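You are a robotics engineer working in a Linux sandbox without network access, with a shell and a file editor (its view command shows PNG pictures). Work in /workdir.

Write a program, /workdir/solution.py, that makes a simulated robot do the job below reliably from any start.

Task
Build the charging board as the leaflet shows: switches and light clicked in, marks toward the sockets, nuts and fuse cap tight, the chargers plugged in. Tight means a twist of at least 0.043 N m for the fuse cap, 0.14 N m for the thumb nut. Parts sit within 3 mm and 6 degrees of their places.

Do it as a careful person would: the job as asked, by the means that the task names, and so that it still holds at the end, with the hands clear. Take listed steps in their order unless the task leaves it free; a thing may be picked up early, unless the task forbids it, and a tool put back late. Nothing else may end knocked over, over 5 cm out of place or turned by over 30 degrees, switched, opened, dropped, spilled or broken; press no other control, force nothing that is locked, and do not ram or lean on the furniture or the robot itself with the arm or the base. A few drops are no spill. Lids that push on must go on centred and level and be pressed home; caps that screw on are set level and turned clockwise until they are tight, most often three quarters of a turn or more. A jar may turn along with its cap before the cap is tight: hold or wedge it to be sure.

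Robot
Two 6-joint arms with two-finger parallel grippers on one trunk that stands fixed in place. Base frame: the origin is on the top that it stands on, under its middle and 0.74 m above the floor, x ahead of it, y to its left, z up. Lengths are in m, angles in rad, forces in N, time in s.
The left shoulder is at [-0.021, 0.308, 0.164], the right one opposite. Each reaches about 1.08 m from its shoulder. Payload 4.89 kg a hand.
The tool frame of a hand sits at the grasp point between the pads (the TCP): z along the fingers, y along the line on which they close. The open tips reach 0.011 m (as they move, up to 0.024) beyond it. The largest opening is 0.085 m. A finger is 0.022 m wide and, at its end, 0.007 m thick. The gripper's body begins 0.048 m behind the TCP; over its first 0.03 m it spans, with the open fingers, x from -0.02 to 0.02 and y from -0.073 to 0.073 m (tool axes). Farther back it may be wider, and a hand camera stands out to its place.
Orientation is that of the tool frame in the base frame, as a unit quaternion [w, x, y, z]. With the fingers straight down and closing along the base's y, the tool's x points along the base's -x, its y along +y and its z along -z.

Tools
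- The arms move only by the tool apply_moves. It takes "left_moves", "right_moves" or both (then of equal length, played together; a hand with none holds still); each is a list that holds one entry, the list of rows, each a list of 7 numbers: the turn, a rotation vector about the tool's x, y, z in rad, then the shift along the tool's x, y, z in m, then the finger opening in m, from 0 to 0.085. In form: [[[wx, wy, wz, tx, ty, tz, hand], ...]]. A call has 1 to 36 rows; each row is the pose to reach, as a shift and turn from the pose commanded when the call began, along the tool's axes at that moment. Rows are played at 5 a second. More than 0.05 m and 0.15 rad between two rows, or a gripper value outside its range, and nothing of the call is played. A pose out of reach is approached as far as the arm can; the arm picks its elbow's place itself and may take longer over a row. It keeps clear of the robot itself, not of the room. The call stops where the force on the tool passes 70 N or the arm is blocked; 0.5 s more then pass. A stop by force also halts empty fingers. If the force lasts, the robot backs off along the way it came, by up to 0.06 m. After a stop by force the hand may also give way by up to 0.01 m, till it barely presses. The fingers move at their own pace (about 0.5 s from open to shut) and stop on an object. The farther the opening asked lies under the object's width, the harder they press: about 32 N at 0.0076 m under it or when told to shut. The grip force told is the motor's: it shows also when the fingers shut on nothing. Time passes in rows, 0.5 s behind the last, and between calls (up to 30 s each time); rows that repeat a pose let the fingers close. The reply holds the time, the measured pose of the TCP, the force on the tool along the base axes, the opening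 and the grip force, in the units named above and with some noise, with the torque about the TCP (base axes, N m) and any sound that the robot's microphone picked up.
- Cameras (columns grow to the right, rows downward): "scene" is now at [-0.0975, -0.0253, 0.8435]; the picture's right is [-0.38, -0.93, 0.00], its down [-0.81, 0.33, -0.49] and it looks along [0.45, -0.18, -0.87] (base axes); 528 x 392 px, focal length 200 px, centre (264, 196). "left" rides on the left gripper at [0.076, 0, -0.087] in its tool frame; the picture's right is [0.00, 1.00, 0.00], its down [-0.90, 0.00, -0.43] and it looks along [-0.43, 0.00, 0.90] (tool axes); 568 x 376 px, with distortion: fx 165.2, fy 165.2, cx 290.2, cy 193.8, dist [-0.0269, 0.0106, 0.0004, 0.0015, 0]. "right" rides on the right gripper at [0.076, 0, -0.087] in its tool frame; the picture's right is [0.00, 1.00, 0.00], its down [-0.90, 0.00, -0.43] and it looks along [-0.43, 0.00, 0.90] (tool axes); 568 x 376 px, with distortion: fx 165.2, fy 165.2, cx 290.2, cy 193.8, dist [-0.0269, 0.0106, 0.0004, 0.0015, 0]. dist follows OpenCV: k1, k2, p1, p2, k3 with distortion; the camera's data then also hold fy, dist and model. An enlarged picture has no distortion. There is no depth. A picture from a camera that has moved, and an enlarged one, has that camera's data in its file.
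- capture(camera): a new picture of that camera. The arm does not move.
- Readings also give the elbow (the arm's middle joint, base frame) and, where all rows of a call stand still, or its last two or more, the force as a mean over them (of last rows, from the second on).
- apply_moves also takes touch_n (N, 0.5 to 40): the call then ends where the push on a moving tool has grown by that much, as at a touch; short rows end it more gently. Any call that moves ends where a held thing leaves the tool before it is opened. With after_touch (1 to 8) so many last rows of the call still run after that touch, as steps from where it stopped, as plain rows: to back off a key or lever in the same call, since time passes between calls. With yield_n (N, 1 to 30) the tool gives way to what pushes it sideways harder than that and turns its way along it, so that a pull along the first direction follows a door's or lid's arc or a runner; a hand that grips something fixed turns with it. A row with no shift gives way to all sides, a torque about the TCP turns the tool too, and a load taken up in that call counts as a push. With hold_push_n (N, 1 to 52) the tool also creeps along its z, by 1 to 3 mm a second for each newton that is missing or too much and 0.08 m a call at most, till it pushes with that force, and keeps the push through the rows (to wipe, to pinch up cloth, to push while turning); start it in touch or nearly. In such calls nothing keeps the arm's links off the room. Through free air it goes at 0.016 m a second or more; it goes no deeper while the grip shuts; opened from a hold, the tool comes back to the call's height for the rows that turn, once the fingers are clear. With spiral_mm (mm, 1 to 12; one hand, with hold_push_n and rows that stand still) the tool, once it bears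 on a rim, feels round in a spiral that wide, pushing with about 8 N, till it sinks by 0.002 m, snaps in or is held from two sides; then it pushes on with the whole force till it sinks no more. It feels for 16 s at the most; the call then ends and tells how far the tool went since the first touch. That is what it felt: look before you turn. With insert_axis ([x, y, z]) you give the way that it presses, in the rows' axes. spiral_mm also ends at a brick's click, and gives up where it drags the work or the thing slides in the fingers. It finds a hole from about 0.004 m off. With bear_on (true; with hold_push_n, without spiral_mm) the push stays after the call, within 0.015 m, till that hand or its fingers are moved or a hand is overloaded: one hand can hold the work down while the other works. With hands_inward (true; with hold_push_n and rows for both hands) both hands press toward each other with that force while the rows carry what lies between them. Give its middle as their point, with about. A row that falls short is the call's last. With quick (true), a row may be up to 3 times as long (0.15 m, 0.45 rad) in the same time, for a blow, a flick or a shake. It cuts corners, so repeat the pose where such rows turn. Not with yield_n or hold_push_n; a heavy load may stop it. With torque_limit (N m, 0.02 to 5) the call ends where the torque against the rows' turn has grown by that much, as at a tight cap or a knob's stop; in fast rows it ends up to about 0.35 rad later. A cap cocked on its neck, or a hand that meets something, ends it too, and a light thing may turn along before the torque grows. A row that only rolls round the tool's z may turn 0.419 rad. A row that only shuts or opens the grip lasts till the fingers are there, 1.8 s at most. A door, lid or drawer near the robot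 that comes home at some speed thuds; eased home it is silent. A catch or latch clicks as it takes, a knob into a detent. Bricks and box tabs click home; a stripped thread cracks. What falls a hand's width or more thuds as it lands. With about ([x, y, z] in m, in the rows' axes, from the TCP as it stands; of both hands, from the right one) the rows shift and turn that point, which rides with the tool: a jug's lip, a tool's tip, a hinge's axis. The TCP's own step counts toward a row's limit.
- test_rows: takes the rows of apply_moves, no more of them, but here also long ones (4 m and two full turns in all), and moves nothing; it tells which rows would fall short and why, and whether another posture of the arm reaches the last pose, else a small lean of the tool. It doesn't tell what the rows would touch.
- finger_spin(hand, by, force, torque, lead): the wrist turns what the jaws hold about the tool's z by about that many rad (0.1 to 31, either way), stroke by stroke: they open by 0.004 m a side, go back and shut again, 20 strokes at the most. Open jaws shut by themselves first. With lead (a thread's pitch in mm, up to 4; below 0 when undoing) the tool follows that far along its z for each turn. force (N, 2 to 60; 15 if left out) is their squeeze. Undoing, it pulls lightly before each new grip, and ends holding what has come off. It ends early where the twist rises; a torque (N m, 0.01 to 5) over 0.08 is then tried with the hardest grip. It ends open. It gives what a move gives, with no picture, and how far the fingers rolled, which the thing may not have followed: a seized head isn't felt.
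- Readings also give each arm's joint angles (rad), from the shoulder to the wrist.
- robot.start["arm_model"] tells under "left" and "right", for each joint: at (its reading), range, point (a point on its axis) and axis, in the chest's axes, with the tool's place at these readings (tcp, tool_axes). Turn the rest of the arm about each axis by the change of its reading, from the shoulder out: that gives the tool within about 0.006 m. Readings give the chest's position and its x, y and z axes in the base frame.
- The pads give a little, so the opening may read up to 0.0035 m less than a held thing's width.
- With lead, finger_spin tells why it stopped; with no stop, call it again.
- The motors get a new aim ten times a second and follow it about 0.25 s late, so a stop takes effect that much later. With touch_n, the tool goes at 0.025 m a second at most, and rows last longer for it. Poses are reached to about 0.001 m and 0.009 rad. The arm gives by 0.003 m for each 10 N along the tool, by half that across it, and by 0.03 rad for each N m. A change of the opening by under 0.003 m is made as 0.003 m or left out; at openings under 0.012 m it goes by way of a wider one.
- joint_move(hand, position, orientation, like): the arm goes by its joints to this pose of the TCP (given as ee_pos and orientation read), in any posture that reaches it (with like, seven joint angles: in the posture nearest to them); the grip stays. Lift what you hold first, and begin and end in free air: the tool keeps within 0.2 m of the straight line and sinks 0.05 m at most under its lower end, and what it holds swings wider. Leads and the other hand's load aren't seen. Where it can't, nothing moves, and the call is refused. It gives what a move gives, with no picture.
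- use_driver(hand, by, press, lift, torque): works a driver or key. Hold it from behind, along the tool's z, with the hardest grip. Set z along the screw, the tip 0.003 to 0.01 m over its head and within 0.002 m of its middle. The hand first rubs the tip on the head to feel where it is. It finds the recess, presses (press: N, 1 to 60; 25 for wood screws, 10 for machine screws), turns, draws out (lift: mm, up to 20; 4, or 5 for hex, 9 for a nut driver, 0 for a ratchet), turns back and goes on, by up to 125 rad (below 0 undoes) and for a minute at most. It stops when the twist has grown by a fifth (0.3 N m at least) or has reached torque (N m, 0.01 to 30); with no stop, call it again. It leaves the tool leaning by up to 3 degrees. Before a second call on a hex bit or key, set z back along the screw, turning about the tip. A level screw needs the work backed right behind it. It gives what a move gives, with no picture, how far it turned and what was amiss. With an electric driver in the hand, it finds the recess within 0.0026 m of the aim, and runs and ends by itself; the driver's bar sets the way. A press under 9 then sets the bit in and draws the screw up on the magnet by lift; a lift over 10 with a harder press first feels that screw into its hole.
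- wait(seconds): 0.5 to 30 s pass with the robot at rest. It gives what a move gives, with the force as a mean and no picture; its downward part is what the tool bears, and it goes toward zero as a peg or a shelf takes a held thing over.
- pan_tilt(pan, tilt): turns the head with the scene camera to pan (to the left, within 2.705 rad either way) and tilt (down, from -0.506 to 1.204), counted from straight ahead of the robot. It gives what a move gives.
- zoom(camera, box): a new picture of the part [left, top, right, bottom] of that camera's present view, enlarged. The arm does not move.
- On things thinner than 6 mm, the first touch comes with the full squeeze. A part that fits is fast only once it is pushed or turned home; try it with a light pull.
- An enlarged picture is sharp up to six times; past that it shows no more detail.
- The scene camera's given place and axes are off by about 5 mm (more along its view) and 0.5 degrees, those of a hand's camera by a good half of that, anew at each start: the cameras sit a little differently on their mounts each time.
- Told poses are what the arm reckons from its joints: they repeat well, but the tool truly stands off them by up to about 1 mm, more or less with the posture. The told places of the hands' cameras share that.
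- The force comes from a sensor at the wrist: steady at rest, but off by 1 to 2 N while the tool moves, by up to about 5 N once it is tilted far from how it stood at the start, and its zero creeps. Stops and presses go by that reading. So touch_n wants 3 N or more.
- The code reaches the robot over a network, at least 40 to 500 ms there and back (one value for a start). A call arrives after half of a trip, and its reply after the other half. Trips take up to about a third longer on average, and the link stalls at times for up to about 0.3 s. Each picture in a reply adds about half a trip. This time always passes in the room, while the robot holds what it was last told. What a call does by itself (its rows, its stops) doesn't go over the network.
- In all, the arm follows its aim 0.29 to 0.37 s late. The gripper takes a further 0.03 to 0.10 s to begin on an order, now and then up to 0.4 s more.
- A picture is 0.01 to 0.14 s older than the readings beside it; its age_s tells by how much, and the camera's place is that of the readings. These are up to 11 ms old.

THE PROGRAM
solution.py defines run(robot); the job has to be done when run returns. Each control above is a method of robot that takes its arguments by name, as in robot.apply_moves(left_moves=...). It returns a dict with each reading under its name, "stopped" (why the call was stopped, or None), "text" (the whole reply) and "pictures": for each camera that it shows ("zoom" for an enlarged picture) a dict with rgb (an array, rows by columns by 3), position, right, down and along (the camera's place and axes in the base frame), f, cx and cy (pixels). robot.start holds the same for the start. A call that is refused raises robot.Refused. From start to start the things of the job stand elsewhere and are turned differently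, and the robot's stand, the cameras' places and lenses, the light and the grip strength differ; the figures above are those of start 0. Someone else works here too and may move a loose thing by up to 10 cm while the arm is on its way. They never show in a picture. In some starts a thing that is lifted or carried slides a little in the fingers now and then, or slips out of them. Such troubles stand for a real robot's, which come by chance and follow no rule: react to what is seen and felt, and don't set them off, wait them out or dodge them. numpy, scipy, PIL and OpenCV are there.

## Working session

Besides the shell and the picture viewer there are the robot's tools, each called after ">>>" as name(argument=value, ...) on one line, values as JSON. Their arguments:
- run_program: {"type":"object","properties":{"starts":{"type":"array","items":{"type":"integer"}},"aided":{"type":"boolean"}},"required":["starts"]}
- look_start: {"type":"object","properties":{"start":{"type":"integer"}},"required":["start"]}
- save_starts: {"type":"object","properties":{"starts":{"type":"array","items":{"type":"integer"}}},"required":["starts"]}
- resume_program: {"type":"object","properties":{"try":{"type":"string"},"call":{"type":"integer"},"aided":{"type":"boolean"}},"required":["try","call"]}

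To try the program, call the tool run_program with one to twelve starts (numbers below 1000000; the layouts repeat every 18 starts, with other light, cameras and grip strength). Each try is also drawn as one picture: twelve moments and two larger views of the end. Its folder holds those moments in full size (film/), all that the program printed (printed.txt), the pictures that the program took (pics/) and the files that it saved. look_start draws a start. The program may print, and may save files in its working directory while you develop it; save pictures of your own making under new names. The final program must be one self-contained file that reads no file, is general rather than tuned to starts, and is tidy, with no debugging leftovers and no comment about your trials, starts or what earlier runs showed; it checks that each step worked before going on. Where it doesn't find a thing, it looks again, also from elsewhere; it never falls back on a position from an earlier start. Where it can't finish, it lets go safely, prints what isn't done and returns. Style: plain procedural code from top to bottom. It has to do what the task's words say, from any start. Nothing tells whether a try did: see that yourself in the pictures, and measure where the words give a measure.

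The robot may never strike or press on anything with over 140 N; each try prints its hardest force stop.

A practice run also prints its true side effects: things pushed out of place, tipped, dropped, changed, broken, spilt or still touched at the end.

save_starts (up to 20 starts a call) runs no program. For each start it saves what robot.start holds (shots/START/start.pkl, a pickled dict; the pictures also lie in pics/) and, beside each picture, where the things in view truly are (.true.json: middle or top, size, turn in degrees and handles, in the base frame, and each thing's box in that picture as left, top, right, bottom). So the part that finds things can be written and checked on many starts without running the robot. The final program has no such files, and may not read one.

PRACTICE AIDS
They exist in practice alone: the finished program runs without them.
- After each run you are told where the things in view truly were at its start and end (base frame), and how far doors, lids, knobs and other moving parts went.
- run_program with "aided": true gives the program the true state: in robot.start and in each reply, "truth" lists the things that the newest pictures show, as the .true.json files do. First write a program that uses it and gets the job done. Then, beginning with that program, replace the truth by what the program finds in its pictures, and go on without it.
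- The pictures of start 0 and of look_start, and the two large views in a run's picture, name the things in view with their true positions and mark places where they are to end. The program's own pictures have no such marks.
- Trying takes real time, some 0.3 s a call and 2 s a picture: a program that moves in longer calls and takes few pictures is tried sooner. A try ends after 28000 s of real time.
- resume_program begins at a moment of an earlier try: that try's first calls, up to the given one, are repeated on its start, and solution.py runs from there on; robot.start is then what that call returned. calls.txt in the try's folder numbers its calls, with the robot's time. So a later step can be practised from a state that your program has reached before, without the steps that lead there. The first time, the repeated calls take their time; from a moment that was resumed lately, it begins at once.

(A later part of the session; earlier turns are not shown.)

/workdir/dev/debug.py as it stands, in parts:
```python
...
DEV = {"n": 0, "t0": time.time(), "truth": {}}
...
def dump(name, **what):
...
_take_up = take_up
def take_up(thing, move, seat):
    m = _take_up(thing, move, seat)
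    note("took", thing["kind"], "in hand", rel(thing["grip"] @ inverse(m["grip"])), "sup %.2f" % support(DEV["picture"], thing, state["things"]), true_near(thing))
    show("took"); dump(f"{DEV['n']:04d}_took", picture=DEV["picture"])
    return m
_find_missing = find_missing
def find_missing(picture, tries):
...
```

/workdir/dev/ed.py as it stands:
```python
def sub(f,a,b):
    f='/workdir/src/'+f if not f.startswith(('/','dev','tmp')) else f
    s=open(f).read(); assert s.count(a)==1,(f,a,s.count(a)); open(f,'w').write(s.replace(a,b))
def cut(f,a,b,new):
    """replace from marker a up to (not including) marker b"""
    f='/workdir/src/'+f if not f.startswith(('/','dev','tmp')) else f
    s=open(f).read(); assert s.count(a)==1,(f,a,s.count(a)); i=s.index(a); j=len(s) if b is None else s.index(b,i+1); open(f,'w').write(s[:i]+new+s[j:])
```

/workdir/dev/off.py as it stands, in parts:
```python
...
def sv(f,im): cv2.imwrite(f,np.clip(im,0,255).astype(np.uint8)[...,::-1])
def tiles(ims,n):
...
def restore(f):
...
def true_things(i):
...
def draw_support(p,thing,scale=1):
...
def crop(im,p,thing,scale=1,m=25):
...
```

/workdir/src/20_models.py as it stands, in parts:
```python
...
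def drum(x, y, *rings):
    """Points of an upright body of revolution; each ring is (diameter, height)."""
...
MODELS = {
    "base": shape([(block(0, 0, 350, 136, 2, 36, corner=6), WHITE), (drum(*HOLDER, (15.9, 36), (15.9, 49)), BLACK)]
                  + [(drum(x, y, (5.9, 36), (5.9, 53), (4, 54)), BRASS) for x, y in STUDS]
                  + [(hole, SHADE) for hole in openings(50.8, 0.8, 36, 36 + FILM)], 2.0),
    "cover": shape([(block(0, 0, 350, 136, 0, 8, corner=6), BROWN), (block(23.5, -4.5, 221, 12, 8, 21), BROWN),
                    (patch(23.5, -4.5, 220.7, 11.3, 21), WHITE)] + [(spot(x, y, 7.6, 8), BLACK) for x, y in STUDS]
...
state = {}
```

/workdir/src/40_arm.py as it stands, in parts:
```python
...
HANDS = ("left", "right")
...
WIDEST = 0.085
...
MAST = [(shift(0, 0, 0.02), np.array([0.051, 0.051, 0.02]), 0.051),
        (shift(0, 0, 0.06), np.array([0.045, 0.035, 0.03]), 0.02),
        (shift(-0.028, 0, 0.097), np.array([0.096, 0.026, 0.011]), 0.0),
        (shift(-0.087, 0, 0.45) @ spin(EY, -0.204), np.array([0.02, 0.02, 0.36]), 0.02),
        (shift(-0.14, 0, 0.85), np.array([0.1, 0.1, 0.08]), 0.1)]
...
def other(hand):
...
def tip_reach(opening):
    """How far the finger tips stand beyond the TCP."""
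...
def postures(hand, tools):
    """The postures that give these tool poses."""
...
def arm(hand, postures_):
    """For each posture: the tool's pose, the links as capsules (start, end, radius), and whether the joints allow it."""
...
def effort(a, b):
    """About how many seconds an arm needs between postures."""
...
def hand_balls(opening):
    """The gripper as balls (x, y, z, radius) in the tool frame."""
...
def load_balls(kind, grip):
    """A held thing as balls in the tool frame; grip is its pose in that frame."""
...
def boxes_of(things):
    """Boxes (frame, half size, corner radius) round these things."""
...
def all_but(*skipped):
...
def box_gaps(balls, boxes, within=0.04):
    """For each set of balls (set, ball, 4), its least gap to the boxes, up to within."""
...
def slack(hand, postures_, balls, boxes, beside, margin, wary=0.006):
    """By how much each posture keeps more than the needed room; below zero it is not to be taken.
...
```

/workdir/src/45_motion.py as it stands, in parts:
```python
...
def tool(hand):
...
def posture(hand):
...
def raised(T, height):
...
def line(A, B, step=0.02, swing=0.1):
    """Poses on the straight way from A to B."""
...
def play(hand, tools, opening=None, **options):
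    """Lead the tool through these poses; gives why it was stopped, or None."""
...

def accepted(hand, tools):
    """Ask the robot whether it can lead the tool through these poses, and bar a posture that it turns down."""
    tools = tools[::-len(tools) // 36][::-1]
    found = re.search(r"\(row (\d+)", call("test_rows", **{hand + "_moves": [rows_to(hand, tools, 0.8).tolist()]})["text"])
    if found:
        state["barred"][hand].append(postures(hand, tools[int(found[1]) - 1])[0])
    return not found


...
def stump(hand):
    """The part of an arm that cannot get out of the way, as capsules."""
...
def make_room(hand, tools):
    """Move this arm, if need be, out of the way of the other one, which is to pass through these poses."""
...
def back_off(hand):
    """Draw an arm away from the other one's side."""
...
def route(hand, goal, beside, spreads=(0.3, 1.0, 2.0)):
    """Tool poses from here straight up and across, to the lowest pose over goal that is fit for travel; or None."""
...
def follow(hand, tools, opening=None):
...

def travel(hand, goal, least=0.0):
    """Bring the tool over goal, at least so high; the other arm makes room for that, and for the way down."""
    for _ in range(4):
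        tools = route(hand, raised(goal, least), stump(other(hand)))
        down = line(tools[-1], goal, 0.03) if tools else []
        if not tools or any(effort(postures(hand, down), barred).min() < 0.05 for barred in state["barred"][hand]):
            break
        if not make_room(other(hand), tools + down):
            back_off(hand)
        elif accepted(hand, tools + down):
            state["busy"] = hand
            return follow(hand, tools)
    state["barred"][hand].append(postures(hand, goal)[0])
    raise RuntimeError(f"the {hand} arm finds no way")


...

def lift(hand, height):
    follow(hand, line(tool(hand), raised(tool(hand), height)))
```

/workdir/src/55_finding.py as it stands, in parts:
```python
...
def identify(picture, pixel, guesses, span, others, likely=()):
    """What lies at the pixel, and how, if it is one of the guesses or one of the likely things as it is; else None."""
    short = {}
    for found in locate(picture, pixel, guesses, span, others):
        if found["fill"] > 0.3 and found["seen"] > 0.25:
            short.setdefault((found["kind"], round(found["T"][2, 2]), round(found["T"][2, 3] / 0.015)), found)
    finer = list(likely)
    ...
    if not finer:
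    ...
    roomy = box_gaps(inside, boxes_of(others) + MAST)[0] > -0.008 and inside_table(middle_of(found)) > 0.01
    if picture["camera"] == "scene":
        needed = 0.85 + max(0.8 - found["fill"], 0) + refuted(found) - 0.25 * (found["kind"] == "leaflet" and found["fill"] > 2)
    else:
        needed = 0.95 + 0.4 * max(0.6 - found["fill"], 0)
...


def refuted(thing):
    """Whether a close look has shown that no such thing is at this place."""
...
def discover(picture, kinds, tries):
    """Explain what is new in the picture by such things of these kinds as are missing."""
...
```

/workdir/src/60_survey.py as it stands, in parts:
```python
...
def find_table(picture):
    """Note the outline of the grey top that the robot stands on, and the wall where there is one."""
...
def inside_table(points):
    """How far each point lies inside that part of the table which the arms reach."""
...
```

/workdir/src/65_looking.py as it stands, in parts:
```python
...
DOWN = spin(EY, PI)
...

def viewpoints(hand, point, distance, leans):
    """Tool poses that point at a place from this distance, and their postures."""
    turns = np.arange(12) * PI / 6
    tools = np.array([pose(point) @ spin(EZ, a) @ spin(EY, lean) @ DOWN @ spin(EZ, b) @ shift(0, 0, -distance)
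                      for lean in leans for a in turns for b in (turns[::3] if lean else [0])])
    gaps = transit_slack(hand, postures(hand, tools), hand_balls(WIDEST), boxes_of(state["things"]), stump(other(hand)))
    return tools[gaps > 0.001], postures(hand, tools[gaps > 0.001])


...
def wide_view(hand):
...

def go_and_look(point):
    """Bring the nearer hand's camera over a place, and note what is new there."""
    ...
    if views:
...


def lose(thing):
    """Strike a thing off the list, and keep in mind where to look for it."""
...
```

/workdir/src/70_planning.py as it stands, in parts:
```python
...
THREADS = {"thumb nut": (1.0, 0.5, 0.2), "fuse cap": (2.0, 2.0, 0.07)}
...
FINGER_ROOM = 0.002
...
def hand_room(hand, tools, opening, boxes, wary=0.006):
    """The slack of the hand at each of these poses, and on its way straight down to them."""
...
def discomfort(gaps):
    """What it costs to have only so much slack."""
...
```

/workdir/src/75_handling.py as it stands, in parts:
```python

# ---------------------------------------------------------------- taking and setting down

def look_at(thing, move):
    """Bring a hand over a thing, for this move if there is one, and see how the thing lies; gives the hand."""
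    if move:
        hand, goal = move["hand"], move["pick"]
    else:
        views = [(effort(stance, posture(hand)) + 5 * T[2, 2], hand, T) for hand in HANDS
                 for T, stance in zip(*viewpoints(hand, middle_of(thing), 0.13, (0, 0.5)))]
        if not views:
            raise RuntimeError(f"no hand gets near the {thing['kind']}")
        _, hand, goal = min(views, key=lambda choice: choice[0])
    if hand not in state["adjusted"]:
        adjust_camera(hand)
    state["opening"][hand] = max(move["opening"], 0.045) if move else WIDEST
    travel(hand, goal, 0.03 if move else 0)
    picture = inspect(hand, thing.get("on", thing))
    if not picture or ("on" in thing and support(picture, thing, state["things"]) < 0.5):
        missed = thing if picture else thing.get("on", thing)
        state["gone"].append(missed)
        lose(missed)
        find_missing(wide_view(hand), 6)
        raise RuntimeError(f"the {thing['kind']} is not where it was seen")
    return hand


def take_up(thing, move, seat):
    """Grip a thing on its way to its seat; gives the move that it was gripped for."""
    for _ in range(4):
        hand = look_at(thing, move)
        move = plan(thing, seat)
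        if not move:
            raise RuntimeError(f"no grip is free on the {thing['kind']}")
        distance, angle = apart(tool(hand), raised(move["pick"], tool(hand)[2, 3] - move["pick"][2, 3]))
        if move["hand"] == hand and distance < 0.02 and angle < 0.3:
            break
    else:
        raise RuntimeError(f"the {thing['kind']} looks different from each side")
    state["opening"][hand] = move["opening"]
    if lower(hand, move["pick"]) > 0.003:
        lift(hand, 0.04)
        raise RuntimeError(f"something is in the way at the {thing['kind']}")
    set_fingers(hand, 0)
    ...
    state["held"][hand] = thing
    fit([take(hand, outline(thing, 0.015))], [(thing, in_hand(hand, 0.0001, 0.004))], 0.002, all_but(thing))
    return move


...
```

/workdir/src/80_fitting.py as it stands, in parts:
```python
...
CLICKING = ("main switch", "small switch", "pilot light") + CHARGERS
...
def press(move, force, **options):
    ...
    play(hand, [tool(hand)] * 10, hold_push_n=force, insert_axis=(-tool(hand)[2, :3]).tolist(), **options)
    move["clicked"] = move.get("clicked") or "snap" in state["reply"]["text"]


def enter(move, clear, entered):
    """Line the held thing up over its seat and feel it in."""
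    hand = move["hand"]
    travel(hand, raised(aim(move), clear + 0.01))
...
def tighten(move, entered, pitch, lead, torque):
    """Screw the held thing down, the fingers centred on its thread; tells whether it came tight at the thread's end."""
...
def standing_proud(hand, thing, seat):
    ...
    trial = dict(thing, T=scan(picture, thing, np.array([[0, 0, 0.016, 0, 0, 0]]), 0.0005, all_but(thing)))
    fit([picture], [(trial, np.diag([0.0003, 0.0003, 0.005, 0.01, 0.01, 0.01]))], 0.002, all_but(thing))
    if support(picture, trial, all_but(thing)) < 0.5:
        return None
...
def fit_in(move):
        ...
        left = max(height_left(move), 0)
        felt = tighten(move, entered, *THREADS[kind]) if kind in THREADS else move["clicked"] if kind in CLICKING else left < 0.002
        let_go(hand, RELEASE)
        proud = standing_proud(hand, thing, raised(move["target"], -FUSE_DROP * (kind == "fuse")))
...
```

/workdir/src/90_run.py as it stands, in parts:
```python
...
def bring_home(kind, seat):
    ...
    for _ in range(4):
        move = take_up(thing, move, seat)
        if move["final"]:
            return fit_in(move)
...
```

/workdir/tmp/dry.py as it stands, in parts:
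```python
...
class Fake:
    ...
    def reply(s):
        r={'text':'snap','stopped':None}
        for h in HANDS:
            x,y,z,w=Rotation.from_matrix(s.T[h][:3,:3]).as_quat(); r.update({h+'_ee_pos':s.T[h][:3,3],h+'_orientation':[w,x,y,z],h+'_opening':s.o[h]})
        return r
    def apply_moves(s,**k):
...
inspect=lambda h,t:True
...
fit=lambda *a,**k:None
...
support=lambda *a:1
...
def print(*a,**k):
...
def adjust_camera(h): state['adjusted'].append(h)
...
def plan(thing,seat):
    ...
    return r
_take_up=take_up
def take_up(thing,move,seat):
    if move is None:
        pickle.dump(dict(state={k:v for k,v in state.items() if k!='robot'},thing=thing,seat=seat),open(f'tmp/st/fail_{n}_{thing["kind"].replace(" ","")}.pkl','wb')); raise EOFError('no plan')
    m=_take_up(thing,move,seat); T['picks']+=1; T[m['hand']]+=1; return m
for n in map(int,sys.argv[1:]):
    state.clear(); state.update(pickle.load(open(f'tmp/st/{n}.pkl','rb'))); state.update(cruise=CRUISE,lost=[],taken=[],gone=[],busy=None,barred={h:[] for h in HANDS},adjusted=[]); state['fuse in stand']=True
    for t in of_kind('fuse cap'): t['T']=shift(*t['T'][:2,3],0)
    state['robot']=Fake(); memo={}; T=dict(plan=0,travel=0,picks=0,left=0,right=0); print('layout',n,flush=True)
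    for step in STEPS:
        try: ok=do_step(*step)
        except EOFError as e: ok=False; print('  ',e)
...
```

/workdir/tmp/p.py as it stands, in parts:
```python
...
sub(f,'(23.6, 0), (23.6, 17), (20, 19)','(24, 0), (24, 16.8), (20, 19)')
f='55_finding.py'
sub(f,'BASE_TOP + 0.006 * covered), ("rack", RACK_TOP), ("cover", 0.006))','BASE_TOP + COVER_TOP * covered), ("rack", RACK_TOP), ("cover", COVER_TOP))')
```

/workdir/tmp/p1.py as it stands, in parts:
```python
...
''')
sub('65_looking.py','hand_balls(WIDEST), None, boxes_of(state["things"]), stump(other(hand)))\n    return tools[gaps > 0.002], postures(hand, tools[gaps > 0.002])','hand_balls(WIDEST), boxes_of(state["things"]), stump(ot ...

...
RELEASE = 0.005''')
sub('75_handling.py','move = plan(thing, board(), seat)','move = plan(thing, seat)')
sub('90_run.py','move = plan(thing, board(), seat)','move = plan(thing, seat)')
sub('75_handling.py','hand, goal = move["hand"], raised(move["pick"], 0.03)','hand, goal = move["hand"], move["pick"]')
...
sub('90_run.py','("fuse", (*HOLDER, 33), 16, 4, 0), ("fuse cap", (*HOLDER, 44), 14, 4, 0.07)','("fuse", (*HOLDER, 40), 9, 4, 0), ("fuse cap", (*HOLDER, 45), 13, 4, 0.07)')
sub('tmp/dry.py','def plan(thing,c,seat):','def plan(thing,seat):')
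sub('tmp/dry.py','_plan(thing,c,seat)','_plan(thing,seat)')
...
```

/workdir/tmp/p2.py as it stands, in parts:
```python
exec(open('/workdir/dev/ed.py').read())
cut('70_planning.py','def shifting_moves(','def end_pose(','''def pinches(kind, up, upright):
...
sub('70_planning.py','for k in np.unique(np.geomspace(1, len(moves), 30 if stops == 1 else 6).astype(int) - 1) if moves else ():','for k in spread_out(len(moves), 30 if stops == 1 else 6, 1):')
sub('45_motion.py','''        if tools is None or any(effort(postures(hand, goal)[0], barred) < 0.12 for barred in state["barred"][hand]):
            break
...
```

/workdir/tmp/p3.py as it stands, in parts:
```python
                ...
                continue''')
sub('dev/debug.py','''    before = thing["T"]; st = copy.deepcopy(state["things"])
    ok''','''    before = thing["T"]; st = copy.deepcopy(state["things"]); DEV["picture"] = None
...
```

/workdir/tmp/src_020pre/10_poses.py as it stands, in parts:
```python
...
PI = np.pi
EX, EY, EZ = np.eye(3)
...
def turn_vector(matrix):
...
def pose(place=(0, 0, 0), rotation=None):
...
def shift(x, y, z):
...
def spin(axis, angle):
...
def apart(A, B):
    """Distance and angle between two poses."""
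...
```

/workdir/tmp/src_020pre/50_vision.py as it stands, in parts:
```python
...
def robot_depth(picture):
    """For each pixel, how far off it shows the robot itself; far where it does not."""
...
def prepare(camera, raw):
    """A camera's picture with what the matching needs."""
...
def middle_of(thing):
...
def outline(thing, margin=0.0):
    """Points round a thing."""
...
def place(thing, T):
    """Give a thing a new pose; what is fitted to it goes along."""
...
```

```bash
cd /workdir; export OMP_NUM_THREADS=1 OPENBLAS_NUM_THREADS=1
cat > tmp/ed1.py <<'EOF'
exec(open('/workdir/dev/ed.py').read())
cut('45_motion.py','def travel(hand','def lift(hand','''def get_over(hand, goal, least=0.0):
    """Bring the tool over goal, at least so high; the other arm makes room for that, and for the way down.

    Tells whether there was a way; if not, the goal is barred.
    """
    for _ in range(4):
        tools = route(hand, raised(goal, least), stump(other(hand)))
        down = line(tools[-1], goal, 0.015) if tools else []
        if not tools or any(effort(postures(hand, down), barred).min() < 0.05 for barred in state["barred"][hand]):
            break
        if not make_room(other(hand), tools + down):
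            back_off(hand)
        elif accepted(hand, tools, down):
            state["busy"] = hand
            follow(hand, tools)
            return True
    state["barred"][hand].append(postures(hand, goal)[0])
    return False


def travel(hand, goal):
    if not get_over(hand, goal):
        raise RuntimeError(f"the {hand} arm finds no way")


def descent(hand, goal):
    """Poses that go level till over goal, and then down to it."""
    over = raised(goal, max(tool(hand)[2, 3] - goal[2, 3], 0))
    return line(tool(hand), over) + line(over, goal) + [goal]


def lower(hand, goal, touch=5.0):
    """Go gently down to goal or to a touch; gives how far above it the tool ended."""
    play(hand, descent(hand, goal), touch_n=touch)
    return tool(hand)[2, 3] - goal[2, 3]


''')
cut('45_motion.py','def accepted(hand','    found = re','''def accepted(hand, way, end=()):
    """Ask the robot whether it can lead the tool along a way and its end, and bar a posture that it turns down."""
    tools = way[::-len(way) // 26][::-1] + list(end)[::-max(len(end), 1) // 10][::-1]
''')
sub('65_looking.py','''def viewpoints(hand, point, distance, leans):
    """Tool poses that point at a place from this distance, and their postures."""
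    turns = np.arange(12) * PI / 6
    tools = np.array([pose(point) @ spin(EZ, a) @ spin(EY, lean) @ DOWN @ spin(EZ, b) @ shift(0, 0, -distance)
                      for lean in leans for a in turns for b in (turns[::3] if lean else [0])])
''','''def pointing(point, distance, leans):
    """Tool poses that point down at a place from this distance, leaning by these angles."""
    turns = np.arange(12) * PI / 6
    return np.array([pose(point) @ spin(EZ, a) @ spin(EY, lean) @ DOWN @ spin(EZ, b) @ shift(0, 0, -distance)
                     for lean in leans for a in turns for b in (turns[::3] if lean else [0])])


def viewpoints(hand, point, distance, leans):
    """Those of them at which a hand can stand freely, and their postures."""
    tools = pointing(point, distance, leans)
''')
cut('75_handling.py','def look_at(','    state["opening"][hand] = move["opening"]\n    if lower','''def look_at(thing, move):
    """Bring a hand over a thing, for this move if there is one, and see how the thing lies; gives the hand, if it got there."""
    hand, goal = (move["hand"], move["pick"]) if move else best_view(middle_of(thing), 0.13)
    if hand not in state["adjusted"]:
        adjust_camera(hand)
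    state["opening"][hand] = max(move["opening"], 0.045) if move else WIDEST
    if not get_over(hand, goal, 0.03 if move else 0):
        return None
    picture = inspect(hand, thing.get("on", thing))
    if not picture or ("on" in thing and support(picture, thing, state["things"]) < 0.5):
        missed = thing if picture else thing.get("on", thing)
        state["gone"].append(missed)
        lose(missed)
        find_missing(wide_view(hand), 6)
        raise RuntimeError(f"the {thing['kind']} is not where it was seen")
    return hand


def nudge(thing):
    """Push a thing that no grip reaches toward free room, with shut fingers."""
    middle, others, body = middle_of(thing), boxes_of(all_but(thing)), load_balls(thing["kind"], thing["T"])
    pushes = []
    for way, hand in product(drum(0, 0, (2000, 0))[::2], HANDS):
        gaps = box_gaps(np.array([body + (*way * k, 0) for k in np.linspace(0, NUDGE, 5)]), others + MAST, 0.08)
        if gaps[1:].min() > min(gaps[0], 0.004) and inside_table(middle + NUDGE * way) > 0.06:
            behind = middle * (1, 1, 0) + way * (((outline(thing) - middle) @ way).min() - 0.022) + 0.009 * EZ
            starts = pointing(behind, tip_reach(0), (0, 0.45))
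            room = hand_room(hand, starts, 0, boxes_of(state["things"]), 0.0)
            for T, room_ in zip(starts[room > 0], room[room > 0]):
                stroke = line(T, pose(way * (NUDGE + 0.012)) @ T)
                stances = postures(hand, stroke)
                room_ = min(room_, slack(hand, stances, hand_balls(0), others, stump(other(hand)), FINGER_ROOM).min())
                if room_ > 0:
                    cost = 3 * discomfort(room_) + 0.3 * effort(stances[0], posture(hand)) - 200 * gaps[-1] + 20 * T[2, 2]
                    pushes.append((cost + 10 * (hand not in state["adjusted"]), hand, T, stroke, way))
    if not pushes:
        raise RuntimeError(f"no grip is free on the {thing['kind']}")
    _, hand, start, stroke, way = min(pushes, key=lambda push: push[0])
    state["opening"][hand] = 0.0
    if get_over(hand, start):
        if lower(hand, start) < 0.003:
            play(hand, stroke, touch_n=8.0)
            place(thing, pose(way * max((tool(hand) - start)[:3, 3] @ way - 0.012, 0)) @ thing["T"])
            play(hand, line(tool(hand), pose(-0.006 * way) @ tool(hand)))
        lift(hand, 0.04)


def get_ready(thing, move, seat):
    """Bring a hand right over a thing, with a fresh look at it; gives the move for which it is then ready."""
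    for _ in range(8):
        hand = look_at(thing, move)
        move = plan(thing, seat)
        if hand and not move:
            nudge(thing)
            move = plan(thing, seat)
        elif move and move["hand"] == hand:
            distance, angle = apart(tool(hand), raised(move["pick"], tool(hand)[2, 3] - move["pick"][2, 3]))
            if distance < 0.02 and angle < 0.3:
                if accepted(hand, descent(hand, move["pick"])):
                    return move
                move = plan(thing, seat)
    raise RuntimeError(f"no hand gets at the {thing['kind']}")


def take_up(thing, move):
    """Grip the thing under the hand."""
    hand = move["hand"]
''')
sub('75_handling.py','''0.002, all_but(thing))
    return move
''','''0.002, all_but(thing))
''')
sub('75_handling.py','''setting down

def look_at''','''setting down

NUDGE = 0.055


def look_at''')
cut('65_looking.py','def go_and_look(','def lose(','''def best_view(point, distance):
    """The hand that is best placed to look at a place, and its pose for that."""
    views = [(effort(stance, posture(hand)) + 5 * T[2, 2] + 10 * (hand not in state["adjusted"]), hand, T) for hand in HANDS
             for T, stance in zip(*viewpoints(hand, point, distance, (0, 0.5)))]
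    if not views:
        raise RuntimeError("no hand gets a view of the place")
    return min(views, key=lambda choice: choice[0])[1:]


def go_and_look(point):
    """Bring a hand's camera over a place, and note what is new there."""
    hand, goal = best_view(point, 0.16)
    state["opening"][hand] = WIDEST
    travel(hand, goal)
    find_missing(wide_view(hand), 6)


''')
sub('90_run.py','''        move = take_up(thing, move, seat)
''','''        move = get_ready(thing, move, seat)
        take_up(thing, move)
''')
sub('80_fitting.py','''    fit([picture], [(trial, np.diag([0.0003, 0.0003, 0.005, 0.01, 0.01, 0.01]))], 0.002, all_but(thing))
''','''    tilt = min(0.01, 0.0004 / MODELS[thing["kind"]]["radius"])
    fit([picture], [(trial, np.diag([0.0003, 0.0003, 0.005, tilt, tilt, tilt]))], 0.002, all_but(thing))
''')
sub('80_fitting.py','''        felt = tighten(move, entered, *THREADS[kind]) if kind in THREADS else move["clicked"] if kind in CLICKING else left < 0.002
''','''        felt |= tighten(move, entered, *THREADS[kind]) if kind in THREADS else move["clicked"] if kind in CLICKING else left < 0.002
''')
sub('80_fitting.py','''    enter(move, clear, entered)
    for''','''    enter(move, clear, entered)
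    felt = False
    for''')
sub('80_fitting.py','''move.get("clicked") or "snap" in state["reply"]["text"]''','''"snap" in state["reply"]["text"] or move.get("clicked", False)''')
sub('dev/debug.py','''def take_up(thing, move, seat):
    m = _take_up(thing, move, seat)
''','''def take_up(thing, m):
    _take_up(thing, m)
''')
sub('dev/debug.py','''picture=DEV["picture"])
    return m
''','''picture=DEV["picture"])
''')
cut('tmp/dry.py','_take_up=take_up','for n in map','''_take_up=take_up
def take_up(thing,m):
    _take_up(thing,m); T['picks']+=1; T[m['hand']]+=1
_nudge=nudge
def nudge(thing):
    t=time.process_time(); a=middle_of(thing)
    try: _nudge(thing)
    except RuntimeError:
        pickle.dump(dict(state={k:v for k,v in state.items() if k!='robot'},thing=thing),open(f'tmp/st/fail_{n}_{thing["kind"].replace(" ","")}.pkl','wb')); raise EOFError('no plan')
    print('   nudge',thing['kind'],a.round(3),middle_of(thing).round(3),'%.1fs'%(time.process_time()-t),flush=True)
''')
EOF
python tmp/ed1.py; cat tmp/t30.txt
```

```text
018_start0/0    leaflet True [ 0.723 -0.182  0.131] fill 2.84 seen 1.00 sup 0.86;    cover True [ 0.485 -0.211  0.011] fill 2.86 seen 1.00 sup 0.73;    base False [ 0.361 -0.339  0.028] fill 3.08 seen 1.00 sup 0.50;    base True [ 0.357 -0.343  0.028] fill 3.42 seen 1.00 sup 0.99;    rack True [ 0.631 -0.539  0.015] fill 3.57 seen 1.00 sup 0.94;
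010_start11/    leaflet True [ 0.606 -0.072  0.131] fill 2.98 seen 1.00 sup 0.52;    cover True [ 0.465 -0.197  0.011] fill 3.08 seen 1.00 sup 0.99;    base True [ 0.303 -0.276  0.028] fill 3.54 seen 1.00 sup 0.99;    rack True [ 0.588 -0.472  0.015] fill 3.53 seen 1.00 sup 0.96;
010_start5/o    leaflet False [ 0.662 -0.088  0.131] fill 2.76 seen 0.99 sup 0.23;    leaflet False [ 0.379 -0.17   0.131] fill 0.68 seen 1.00 sup 0.23;    leaflet False [-0.331 -0.257  0.131] fill 0.42 seen 0.55 sup 0.40;    cover True [ 0.496 -0.182  0.011] fill 3.08 seen 1.00 sup 1.00;    base False [ 0.754 -0.035  0.028] fill 2.23 seen 1.00 sup 0.30;    base True [ 0.362 -0.336  0.028] fill 3.36 seen 1.00 sup 0.98;    rack True [ 0.611 -0.632  0.015] fill 3.43 seen 1.00 sup 0.95;
010_start7/o    leaflet True [0.58  0.004 0.131] fill 2.99 seen 0.99 sup 0.79;    cover True [ 0.49  -0.18   0.011] fill 3.10 seen 1.00 sup 1.00;    base True [ 0.324 -0.512  0.028] fill 2.97 seen 0.60 sup 0.96;    rack True [ 0.647 -0.542  0.015] fill 3.48 seen 1.00 sup 0.90;
010_start8/o    leaflet True [ 0.636 -0.061  0.131] fill 2.96 seen 1.00 sup 0.78;    cover True [ 0.427 -0.145  0.011] fill 3.05 seen 1.00 sup 0.99;    base True [ 0.313 -0.27   0.028] fill 3.48 seen 1.00 sup 0.99;    rack True [ 0.575 -0.459  0.015] fill 3.70 seen 1.00 sup 0.97;
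010_start9/o    leaflet True [0.615 0.038 0.131] fill 2.76 seen 0.99 sup 0.77;    cover True [0.519 0.222 0.011] fill 3.02 seen 1.00 sup 0.99;    base True [0.378 0.337 0.028] fill 3.36 seen 1.00 sup 0.94;    rack True [0.17  0.063 0.015] fill 3.32 seen 1.00 sup 0.89;
017_start19/    leaflet True [ 0.699 -0.18   0.131] fill 3.09 seen 1.00 sup 0.73;    cover True [ 0.476 -0.221  0.011] fill 3.10 seen 1.00 sup 0.92;    base True [ 0.379 -0.34   0.028] fill 3.52 seen 1.00 sup 0.98;    rack True [ 0.641 -0.53   0.015] fill 3.69 seen 1.00 sup 0.90;
017_start20/    leaflet True [ 0.563 -0.047  0.131] fill 3.03 seen 1.00 sup 0.67;    cover True [ 0.468 -0.213  0.011] fill 3.11 seen 1.00 sup 0.98;    base True [ 0.363 -0.347  0.028] fill 3.56 seen 1.00 sup 0.99;    rack True [ 0.645 -0.545  0.015] fill 3.74 seen 1.00 sup 0.99;
017_start21/    leaflet True [0.538 0.005 0.131] fill 2.75 seen 0.99 sup 0.71;    cover True [ 0.486 -0.228  0.011] fill 3.04 seen 1.00 sup 1.00;    base True [ 0.375 -0.358  0.028] fill 3.38 seen 1.00 sup 0.98;    rack True [ 0.649 -0.543  0.015] fill 3.77 seen 1.00 sup 0.98;
017_start22/    leaflet True [ 0.697 -0.107  0.131] fill 2.79 seen 0.97 sup 0.86;    cover True [ 0.507 -0.199  0.011] fill 3.01 seen 1.00 sup 1.00;    base True [ 0.364 -0.343  0.028] fill 3.26 seen 1.00 sup 0.97;    rack True [ 0.644 -0.531  0.015] fill 3.67 seen 1.00 sup 0.89;
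017_start24/    leaflet True [ 0.692 -0.147  0.131] fill 3.13 seen 1.00 sup 0.75;    cover True [ 0.492 -0.236  0.011] fill 3.11 seen 1.00 sup 0.99;    base True [ 0.366 -0.344  0.028] fill 3.54 seen 1.00 sup 0.99;    rack True [ 0.644 -0.526  0.015] fill 3.75 seen 1.00 sup 0.96;
017_start28/    leaflet True [ 0.571 -0.015  0.131] fill 2.83 seen 0.98 sup 0.81;    cover True [ 0.472 -0.194  0.011] fill 3.01 seen 1.00 sup 0.96;    base True [ 0.358 -0.336  0.028] fill 3.25 seen 1.00 sup 0.98;    rack True [ 0.635 -0.525  0.015] fill 3.67 seen 1.00 sup 0.85;
017_start30/    leaflet True [0.511 0.026 0.131] fill 2.89 seen 0.94 sup 0.85;    cover True [ 0.349 -0.081  0.011] fill 3.02 seen 1.00 sup 0.97;    base True [ 0.227 -0.182  0.028] fill 3.48 seen 1.00 sup 0.98;    rack True [ 0.507 -0.392  0.015] fill 3.78 seen 1.00 sup 0.99;
017_start31/    leaflet True [ 0.571 -0.028  0.131] fill 3.10 seen 0.98 sup 0.75;    cover True [ 0.475 -0.225  0.011] fill 3.10 seen 1.00 sup 0.98;    base True [ 0.357 -0.342  0.028] fill 3.49 seen 1.00 sup 0.98;    rack True [ 0.634 -0.536  0.015] fill 3.73 seen 1.00 sup 0.97;
017_start32/    leaflet True [0.614 0.03  0.131] fill 3.00 seen 1.00 sup 0.80;    cover True [0.475 0.221 0.011] fill 3.06 seen 1.00 sup 0.98;    base True [0.331 0.461 0.028] fill 3.13 seen 0.96 sup 0.97;    rack True [0.148 0.087 0.015] fill 3.27 seen 1.00 sup 0.90;
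```

```bash
cd /workdir; export OMP_NUM_THREADS=1 OPENBLAS_NUM_THREADS=1
cat > tmp/t39.py <<'EOF'
exec(open('/workdir/dev/off.py').read())
cv2.setNumThreads(1)
_pd=pin_down
def pin_down(*a):
    r=_pd(*a); last.append(r); return r
ims=[]
for f in sys.argv[1:]:
    last=[]
    d=restore(f); p=d["picture"]; state["things"]=[]; state["gone"]=[]; p["robot"]=robot_depth(p)
    if not isinstance(state['table'],tuple):
        raw=dict(rgb=cv2.resize(p['rgb'],None,fx=1/3,fy=1/3,interpolation=cv2.INTER_AREA),f=p['f']/3,cx=(p['centre'][0]+.5)/3,cy=(p['centre'][1]+.5)/3,position=p['told'][:3,3],right=p['told'][:3,0],down=p['told'][:3,1],along=p['told'][:3,2]); find_table(prepare('scene',raw))
    discover(p,['leaflet'],1); t=last[-1]
    tr=[x for x in true_things(int(f.split('_start')[1].split('/')[0]))+(d.get('truth') or []) if 'leaf' in x['name']]
    print(f,middle_of(t),np.degrees(turn_vector(t['T']))[2].round(1),t['support'],t['fill'],tr[:1])
    ims.append(crop(draw_support(p,t),p,t,m=50))
sv('tmp/a.png',tiles(ims,2))
EOF
python tmp/t39.py runs/010_start5/overview.pkl runs/010_start11/overview.pkl runs/019_start45/0012_survey.pkl runs/017_start20/overview.pkl; tail -n +16 tmp/t30.txt
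```

```text
runs/010_start5/overview.pkl [ 0.662  -0.0875  0.1311] -47.1 0.22842639593908629 2.762978662418414 []
runs/010_start11/overview.pkl [ 0.6062 -0.072   0.1311] -43.5 0.5195402298850574 2.977531929844011 []
runs/019_start45/0012_survey.pkl [0.6192 0.0436 0.1311] -138.1 0.8061224489795918 3.075297239196576 []
runs/017_start20/overview.pkl [ 0.5626 -0.0475  0.1311] -43.4 0.6666666666666666 3.032358690301898 []
017_start33/    leaflet False [ 0.613 -0.015  0.131] fill 2.98 seen 0.96 sup 0.29;    leaflet False [ 0.387 -0.177  0.131] fill 0.64 seen 1.00 sup 0.29;    leaflet False [ 0.819 -0.079  0.131] fill 2.60 seen 0.90 sup 0.18;    cover True [ 0.538 -0.199  0.011] fill 3.06 seen 1.00 sup 0.99;    base False [0.583 0.013 0.028] fill 2.18 seen 1.00 sup 0.30;    base True [ 0.347 -0.326  0.028] fill 3.53 seen 1.00 sup 0.98;    rack True [ 0.651 -0.553  0.015] fill 3.80 seen 1.00 sup 0.90;
017_start34/    leaflet True [0.673 0.064 0.131] fill 2.87 seen 0.94 sup 0.49;    cover True [0.494 0.235 0.011] fill 3.01 seen 1.00 sup 0.96;    base True [0.373 0.354 0.028] fill 3.47 seen 1.00 sup 0.96;    rack True [0.174 0.072 0.015] fill 3.88 seen 1.00 sup 0.96;
017_start35/    leaflet True [0.615 0.022 0.131] fill 3.04 seen 0.96 sup 0.74;    cover True [0.481 0.208 0.011] fill 3.03 seen 1.00 sup 0.96;    base True [0.361 0.334 0.028] fill 3.46 seen 1.00 sup 0.99;    rack True [0.166 0.063 0.015] fill 3.87 seen 1.00 sup 0.98;
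019_start36/    leaflet True [ 0.738 -0.169  0.131] fill 2.62 seen 0.99 sup 0.86;    cover True [ 0.493 -0.195  0.011] fill 3.09 seen 1.00 sup 0.99;    base True [ 0.369 -0.333  0.028] fill 3.41 seen 1.00 sup 0.99;    rack True [ 0.645 -0.526  0.015] fill 3.59 seen 1.00 sup 0.95;
019_start36/    leaflet True [ 0.726 -0.174  0.131] fill 2.67 seen 1.00 sup 0.64;    cover True [ 0.487 -0.205  0.011] fill 3.09 seen 1.00 sup 0.99;    base True [ 0.364 -0.344  0.028] fill 3.25 seen 1.00 sup 0.94;    rack True [ 0.642 -0.536  0.015] fill 3.60 seen 1.00 sup 0.95;
```

View /workdir/tmp/a.png

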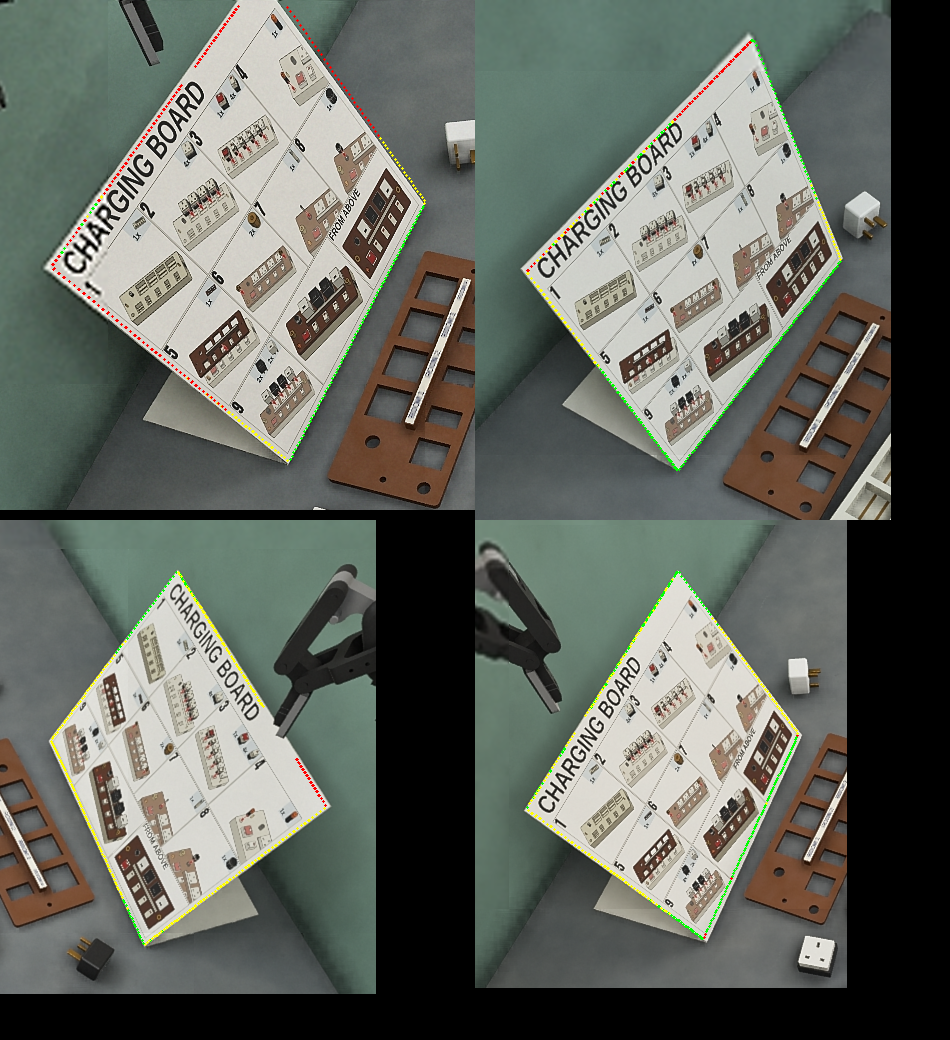

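```bash
cd /workdir; export OMP_NUM_THREADS=1 OPENBLAS_NUM_THREADS=1; pkill -f t30.py
cat > tmp/ed1.py <<'EOF'
exec(open('/workdir/dev/ed.py').read())
sub('55_finding.py','''    if picture["camera"] == "scene":
        needed = 0.85 + max(0.8 - found["fill"], 0) + refuted(found) - 0.25 * (found["kind"] == "leaflet" and found["fill"] > 2)
''','''    if found["kind"] == "leaflet":
        needed = 0.2 if found["fill"] > 2.2 else 1.0
    elif picture["camera"] == "scene":
        needed = 0.85 + max(0.8 - found["fill"], 0) + refuted(found)
''')
EOF
python tmp/ed1.py
L=($(cat tmp/ovs.txt)); (python tmp/t3.py ${L[@]:0:9} > tmp/t3a.txt 2>&1 &); python tmp/t3.py ${L[@]:9} > tmp/t3b.txt 2>&1; sleep 20; cat tmp/t3a.txt tmp/t3b.txt
```

```text
0 39.6 rej 7 missing {}
11 33.5 rej 4 missing {}
5 39.5 rej 8 missing {}
  black charger  [ 0.5493 -0.6958  0.0359] up [0 0 1] score 9.5 fill 1.28 seen 0.97 sup 0.78 
7 40.8 rej 8 missing {}
  black charger  [ 0.5945 -0.5938  0.0359] up [0 0 1] score 9.6 fill 1.14 seen 0.96 sup 0.86 
8 38.5 rej 3 missing {}
9 46.0 rej 14 missing {'socket': 1, 'main switch': 1}
  white charger  [0.1045 0.1304 0.0359] up [0 0 1] score 15.7 fill 1.59 seen 1.00 sup 1.00 
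1 38.9 rej 4 missing {}
  black charger  [ 0.5706 -0.6339  0.0359] up [0 0 1] score 19.2 fill 1.85 seen 1.00 sup 0.90 
2 36.9 rej 4 missing {}
4 36.5 rej 4 missing {}
6 34.7 rej 3 missing {}
  small switch   [ 0.1965 -0.4506  0.011 ] up [1 0 0] score 2.7 fill 2.24 seen 0.97 sup 0.69 err [-13.   7.  -0.] dyaw -25 tilt 90
10 34.9 rej 3 missing {}
12 35.6 rej 6 missing {}
13 35.1 rej 3 missing {}
14 40.4 rej 4 missing {}
  pilot light    [0.2141 0.5095 0.0069] up [1 0 0] score 0.1 fill 2.02 seen 0.88 sup 0.65 err [-436.  242.   -0.] dyaw 98 tilt 90
  white charger  [0.0739 0.1594 0.0359] up [0 0 1] score 13.8 fill 1.56 seen 1.00 sup 0.97 
15 33.0 rej 2 missing {}
16 35.9 rej 7 missing {}
  stand          [0.1554 0.2181 0.0065] up [0 0 1] score 14.6 fill 3.69 seen 1.00 sup 0.66 
17 36.9 rej 3 missing {}
```

```bash
cd /workdir; export OMP_NUM_THREADS=1 OPENBLAS_NUM_THREADS=1; tail -3 tmp/t3a.txt
python - <<'EOF'
exec(open('/workdir/dev/ed.py').read())
sub('tmp/dry.py',"    state['robot']=Fake();","""    for h in HANDS:
        if posture(h)[0]>1.3: state['tool'][h]=arm(h,np.array([0.0,0.4,0.4,0,PI/2,0]))[0][0]
    state['robot']=Fake();""")
EOF
(timeout 560 python tmp/dry.py 11 0 2 3 7 > tmp/d1.txt 2>&1 &); timeout 560 python tmp/dry.py 14 12 4 17 13 > tmp/d2.txt 2>&1; cat tmp/d1.txt tmp/d2.txt
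```

```text
  black charger  [ 0.5706 -0.6339  0.0359] up [0 0 1] score 19.2 fill 1.85 seen 1.00 sup 0.90 
2 36.9 rej 4 missing {}
3 33.5 rej 3 missing {}
layout 11
   plan small switch [ 0.078 -0.067  0.011] 0.7s None
   plan small switch [ 0.078 -0.067  0.011] 0.7s None
   plan small switch [ 0.078 -0.067  0.011] 0.8s None
     way [ 0.6   0.7   0.35 -0.    1.57 -0.42] [ 1.97  0.32  0.1   0.36  2.29 -1.06] [20.   1.1] 3 4.3s L [ 0.6   0.7   0.35 -0.    1.57 -0.42] R [-0.08  0.21  0.1   0.    1.57  0.7 ]
     way [ 1.97  0.32  0.11  0.36  2.29 -1.06] [ 0.98  0.49  0.11 -0.51  0.94 -0.82] [2. 2.] 4 2.2s L [ 1.97  0.32  0.03  0.36  2.29 -1.06] R [-0.08  0.21  0.1   0.    1.57  0.7 ]
   plan small switch [ 0.078 -0.067  0.011] 0.8s None
   plan small switch [ 0.078 -0.067  0.011] 0.7s None
   nudge small switch [ 0.078 -0.067  0.011] [ 0.133 -0.067  0.011] 1.4s
  done {'plan': 32, 'travel': 5, 'picks': 33, 'left': 4, 'right': 29} rows s 577.0
layout 0
  done {'plan': 34, 'travel': 2, 'picks': 32, 'left': 11, 'right': 21} rows s 551.4
layout 2
   plan small switch [ 0.138 -0.331  0.011] 0.7s None
   plan small switch [ 0.071 -0.3    0.011] 0.6s None
   plan small switch [ 0.138 -0.331  0.011] 0.7s None
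   plan small switch [ 0.071 -0.3    0.011] 0.6s None
   plan small switch [ 0.138 -0.331  0.011] 0.7s None
   nudge small switch [ 0.138 -0.331  0.011] [ 0.165 -0.378  0.011] 0.8s
   plan small switch [ 0.071 -0.3    0.011] 0.6s None
   plan small switch [ 0.071 -0.3    0.011] 0.6s None
   nudge small switch [ 0.071 -0.3    0.011] [ 0.126 -0.3    0.011] 0.5s
  done {'plan': 28, 'travel': 3, 'picks': 33, 'left': 6, 'right': 27} rows s 618.6
layout 3
   plan socket [ 0.16  -0.351  0.015] 1.3s None
   plan socket [ 0.16  -0.351  0.015] 1.3s None
   plan socket [ 0.16  -0.351  0.015] 1.3s None
   plan socket [ 0.16  -0.351  0.015] 1.2s None
   plan socket [ 0.16  -0.351  0.015] 1.2s None
   nudge socket [ 0.16  -0.351  0.015] [ 0.132 -0.303  0.015] 0.4s
  done {'plan': 27, 'travel': 2, 'picks': 31, 'left': 9, 'right': 22} rows s 574.0
layout 7
  done {'plan': 22, 'travel': 3, 'picks': 29, 'left': 4, 'right': 25} rows s 522.4
layout 14
   plan pilot light [0.214 0.51  0.007] 0.5s None
   plan pilot light [0.214 0.51  0.007] 0.5s None
   no plan
   FAILED ('pilot light', (-157, -45, 18))
  done {'plan': 14, 'travel': 2, 'picks': 25, 'left': 25, 'right': 0} rows s 435.6
layout 12
     way [-2.8   0.55  0.35  0.    1.57 -0.54] [ 1.31  0.66  0.09 -0.    1.57  1.73] [20.   2.4] 3 4.2s L [ 1.01  0.65  0.1  -0.    1.57  0.25] R [-2.8   0.55  0.35  0.    1.57 -0.54]
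     way [-2.8   0.55  0.35  0.    1.57 -0.54] [ 1.31  0.66  0.1  -0.    1.57  1.73] [20.   2.9] 3 4.1s L [ 1.01  0.65  0.1  -0.    1.57  0.25] R [-2.8   0.55  0.35  0.    1.57 -0.54]
     way [-2.8   0.55  0.35  0.    1.57 -0.54] [ 1.31  0.66  0.1  -0.    1.57  1.73] [20.   2.9] 3 4.3s L [ 1.01  0.65  0.1  -0.    1.57  0.25] R [-2.8   0.55  0.35  0.    1.57 -0.54]
     way [-2.8   0.55  0.35  0.    1.57 -0.54] [ 1.31  0.66  0.1  -0.    1.57  1.73] [20.   2.9] 3 4.2s L [ 1.01  0.65  0.1  -0.    1.57  0.25] R [-2.8   0.55  0.35  0.    1.57 -0.54]
     way [-2.8   0.55  0.35  0.    1.57 -0.54] [ 1.31  0.66  0.1  -0.    1.57 -1.41] [20.   2.9] 3 4.4s L [ 1.01  0.65  0.1  -0.    1.57  0.25] R [-2.8   0.55  0.35  0.    1.57 -0.54]
     way [ 2.1   0.35  0.11  0.39  2.27 -1.  ] [ 0.81  0.79  0.11  0.35  0.85 -2.07] [2. 2.] None 3.7s L [ 2.1   0.35  0.03  0.39  2.27 -1.  ] R [0.18 0.21 0.1  0.   1.57 0.94]
  trouble: the left arm finds no way
     way [ 2.1   0.35  0.11  0.39  2.27 -1.  ] [ 1.29  0.52  0.11  0.27  0.82 -1.96] [1.5 2. ] None 3.7s L [ 2.1   0.35  0.03  0.39  2.27 -1.  ] R [0.18 0.21 0.1  0.   1.57 0.94]
  trouble: the left arm finds no way
  done {'plan': 34, 'travel': 12, 'picks': 34, 'left': 12, 'right': 22} rows s 590.8
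layout 4
  done {'plan': 26, 'travel': 3, 'picks': 32, 'left': 8, 'right': 24} rows s 572.4
layout 17
  done {'plan': 34, 'travel': 4, 'picks': 33, 'left': 25, 'right': 8} rows s 568.8
layout 13
  done {'plan': 27, 'travel': 2, 'picks': 30, 'left': 3, 'right': 27} rows s 507.2
```

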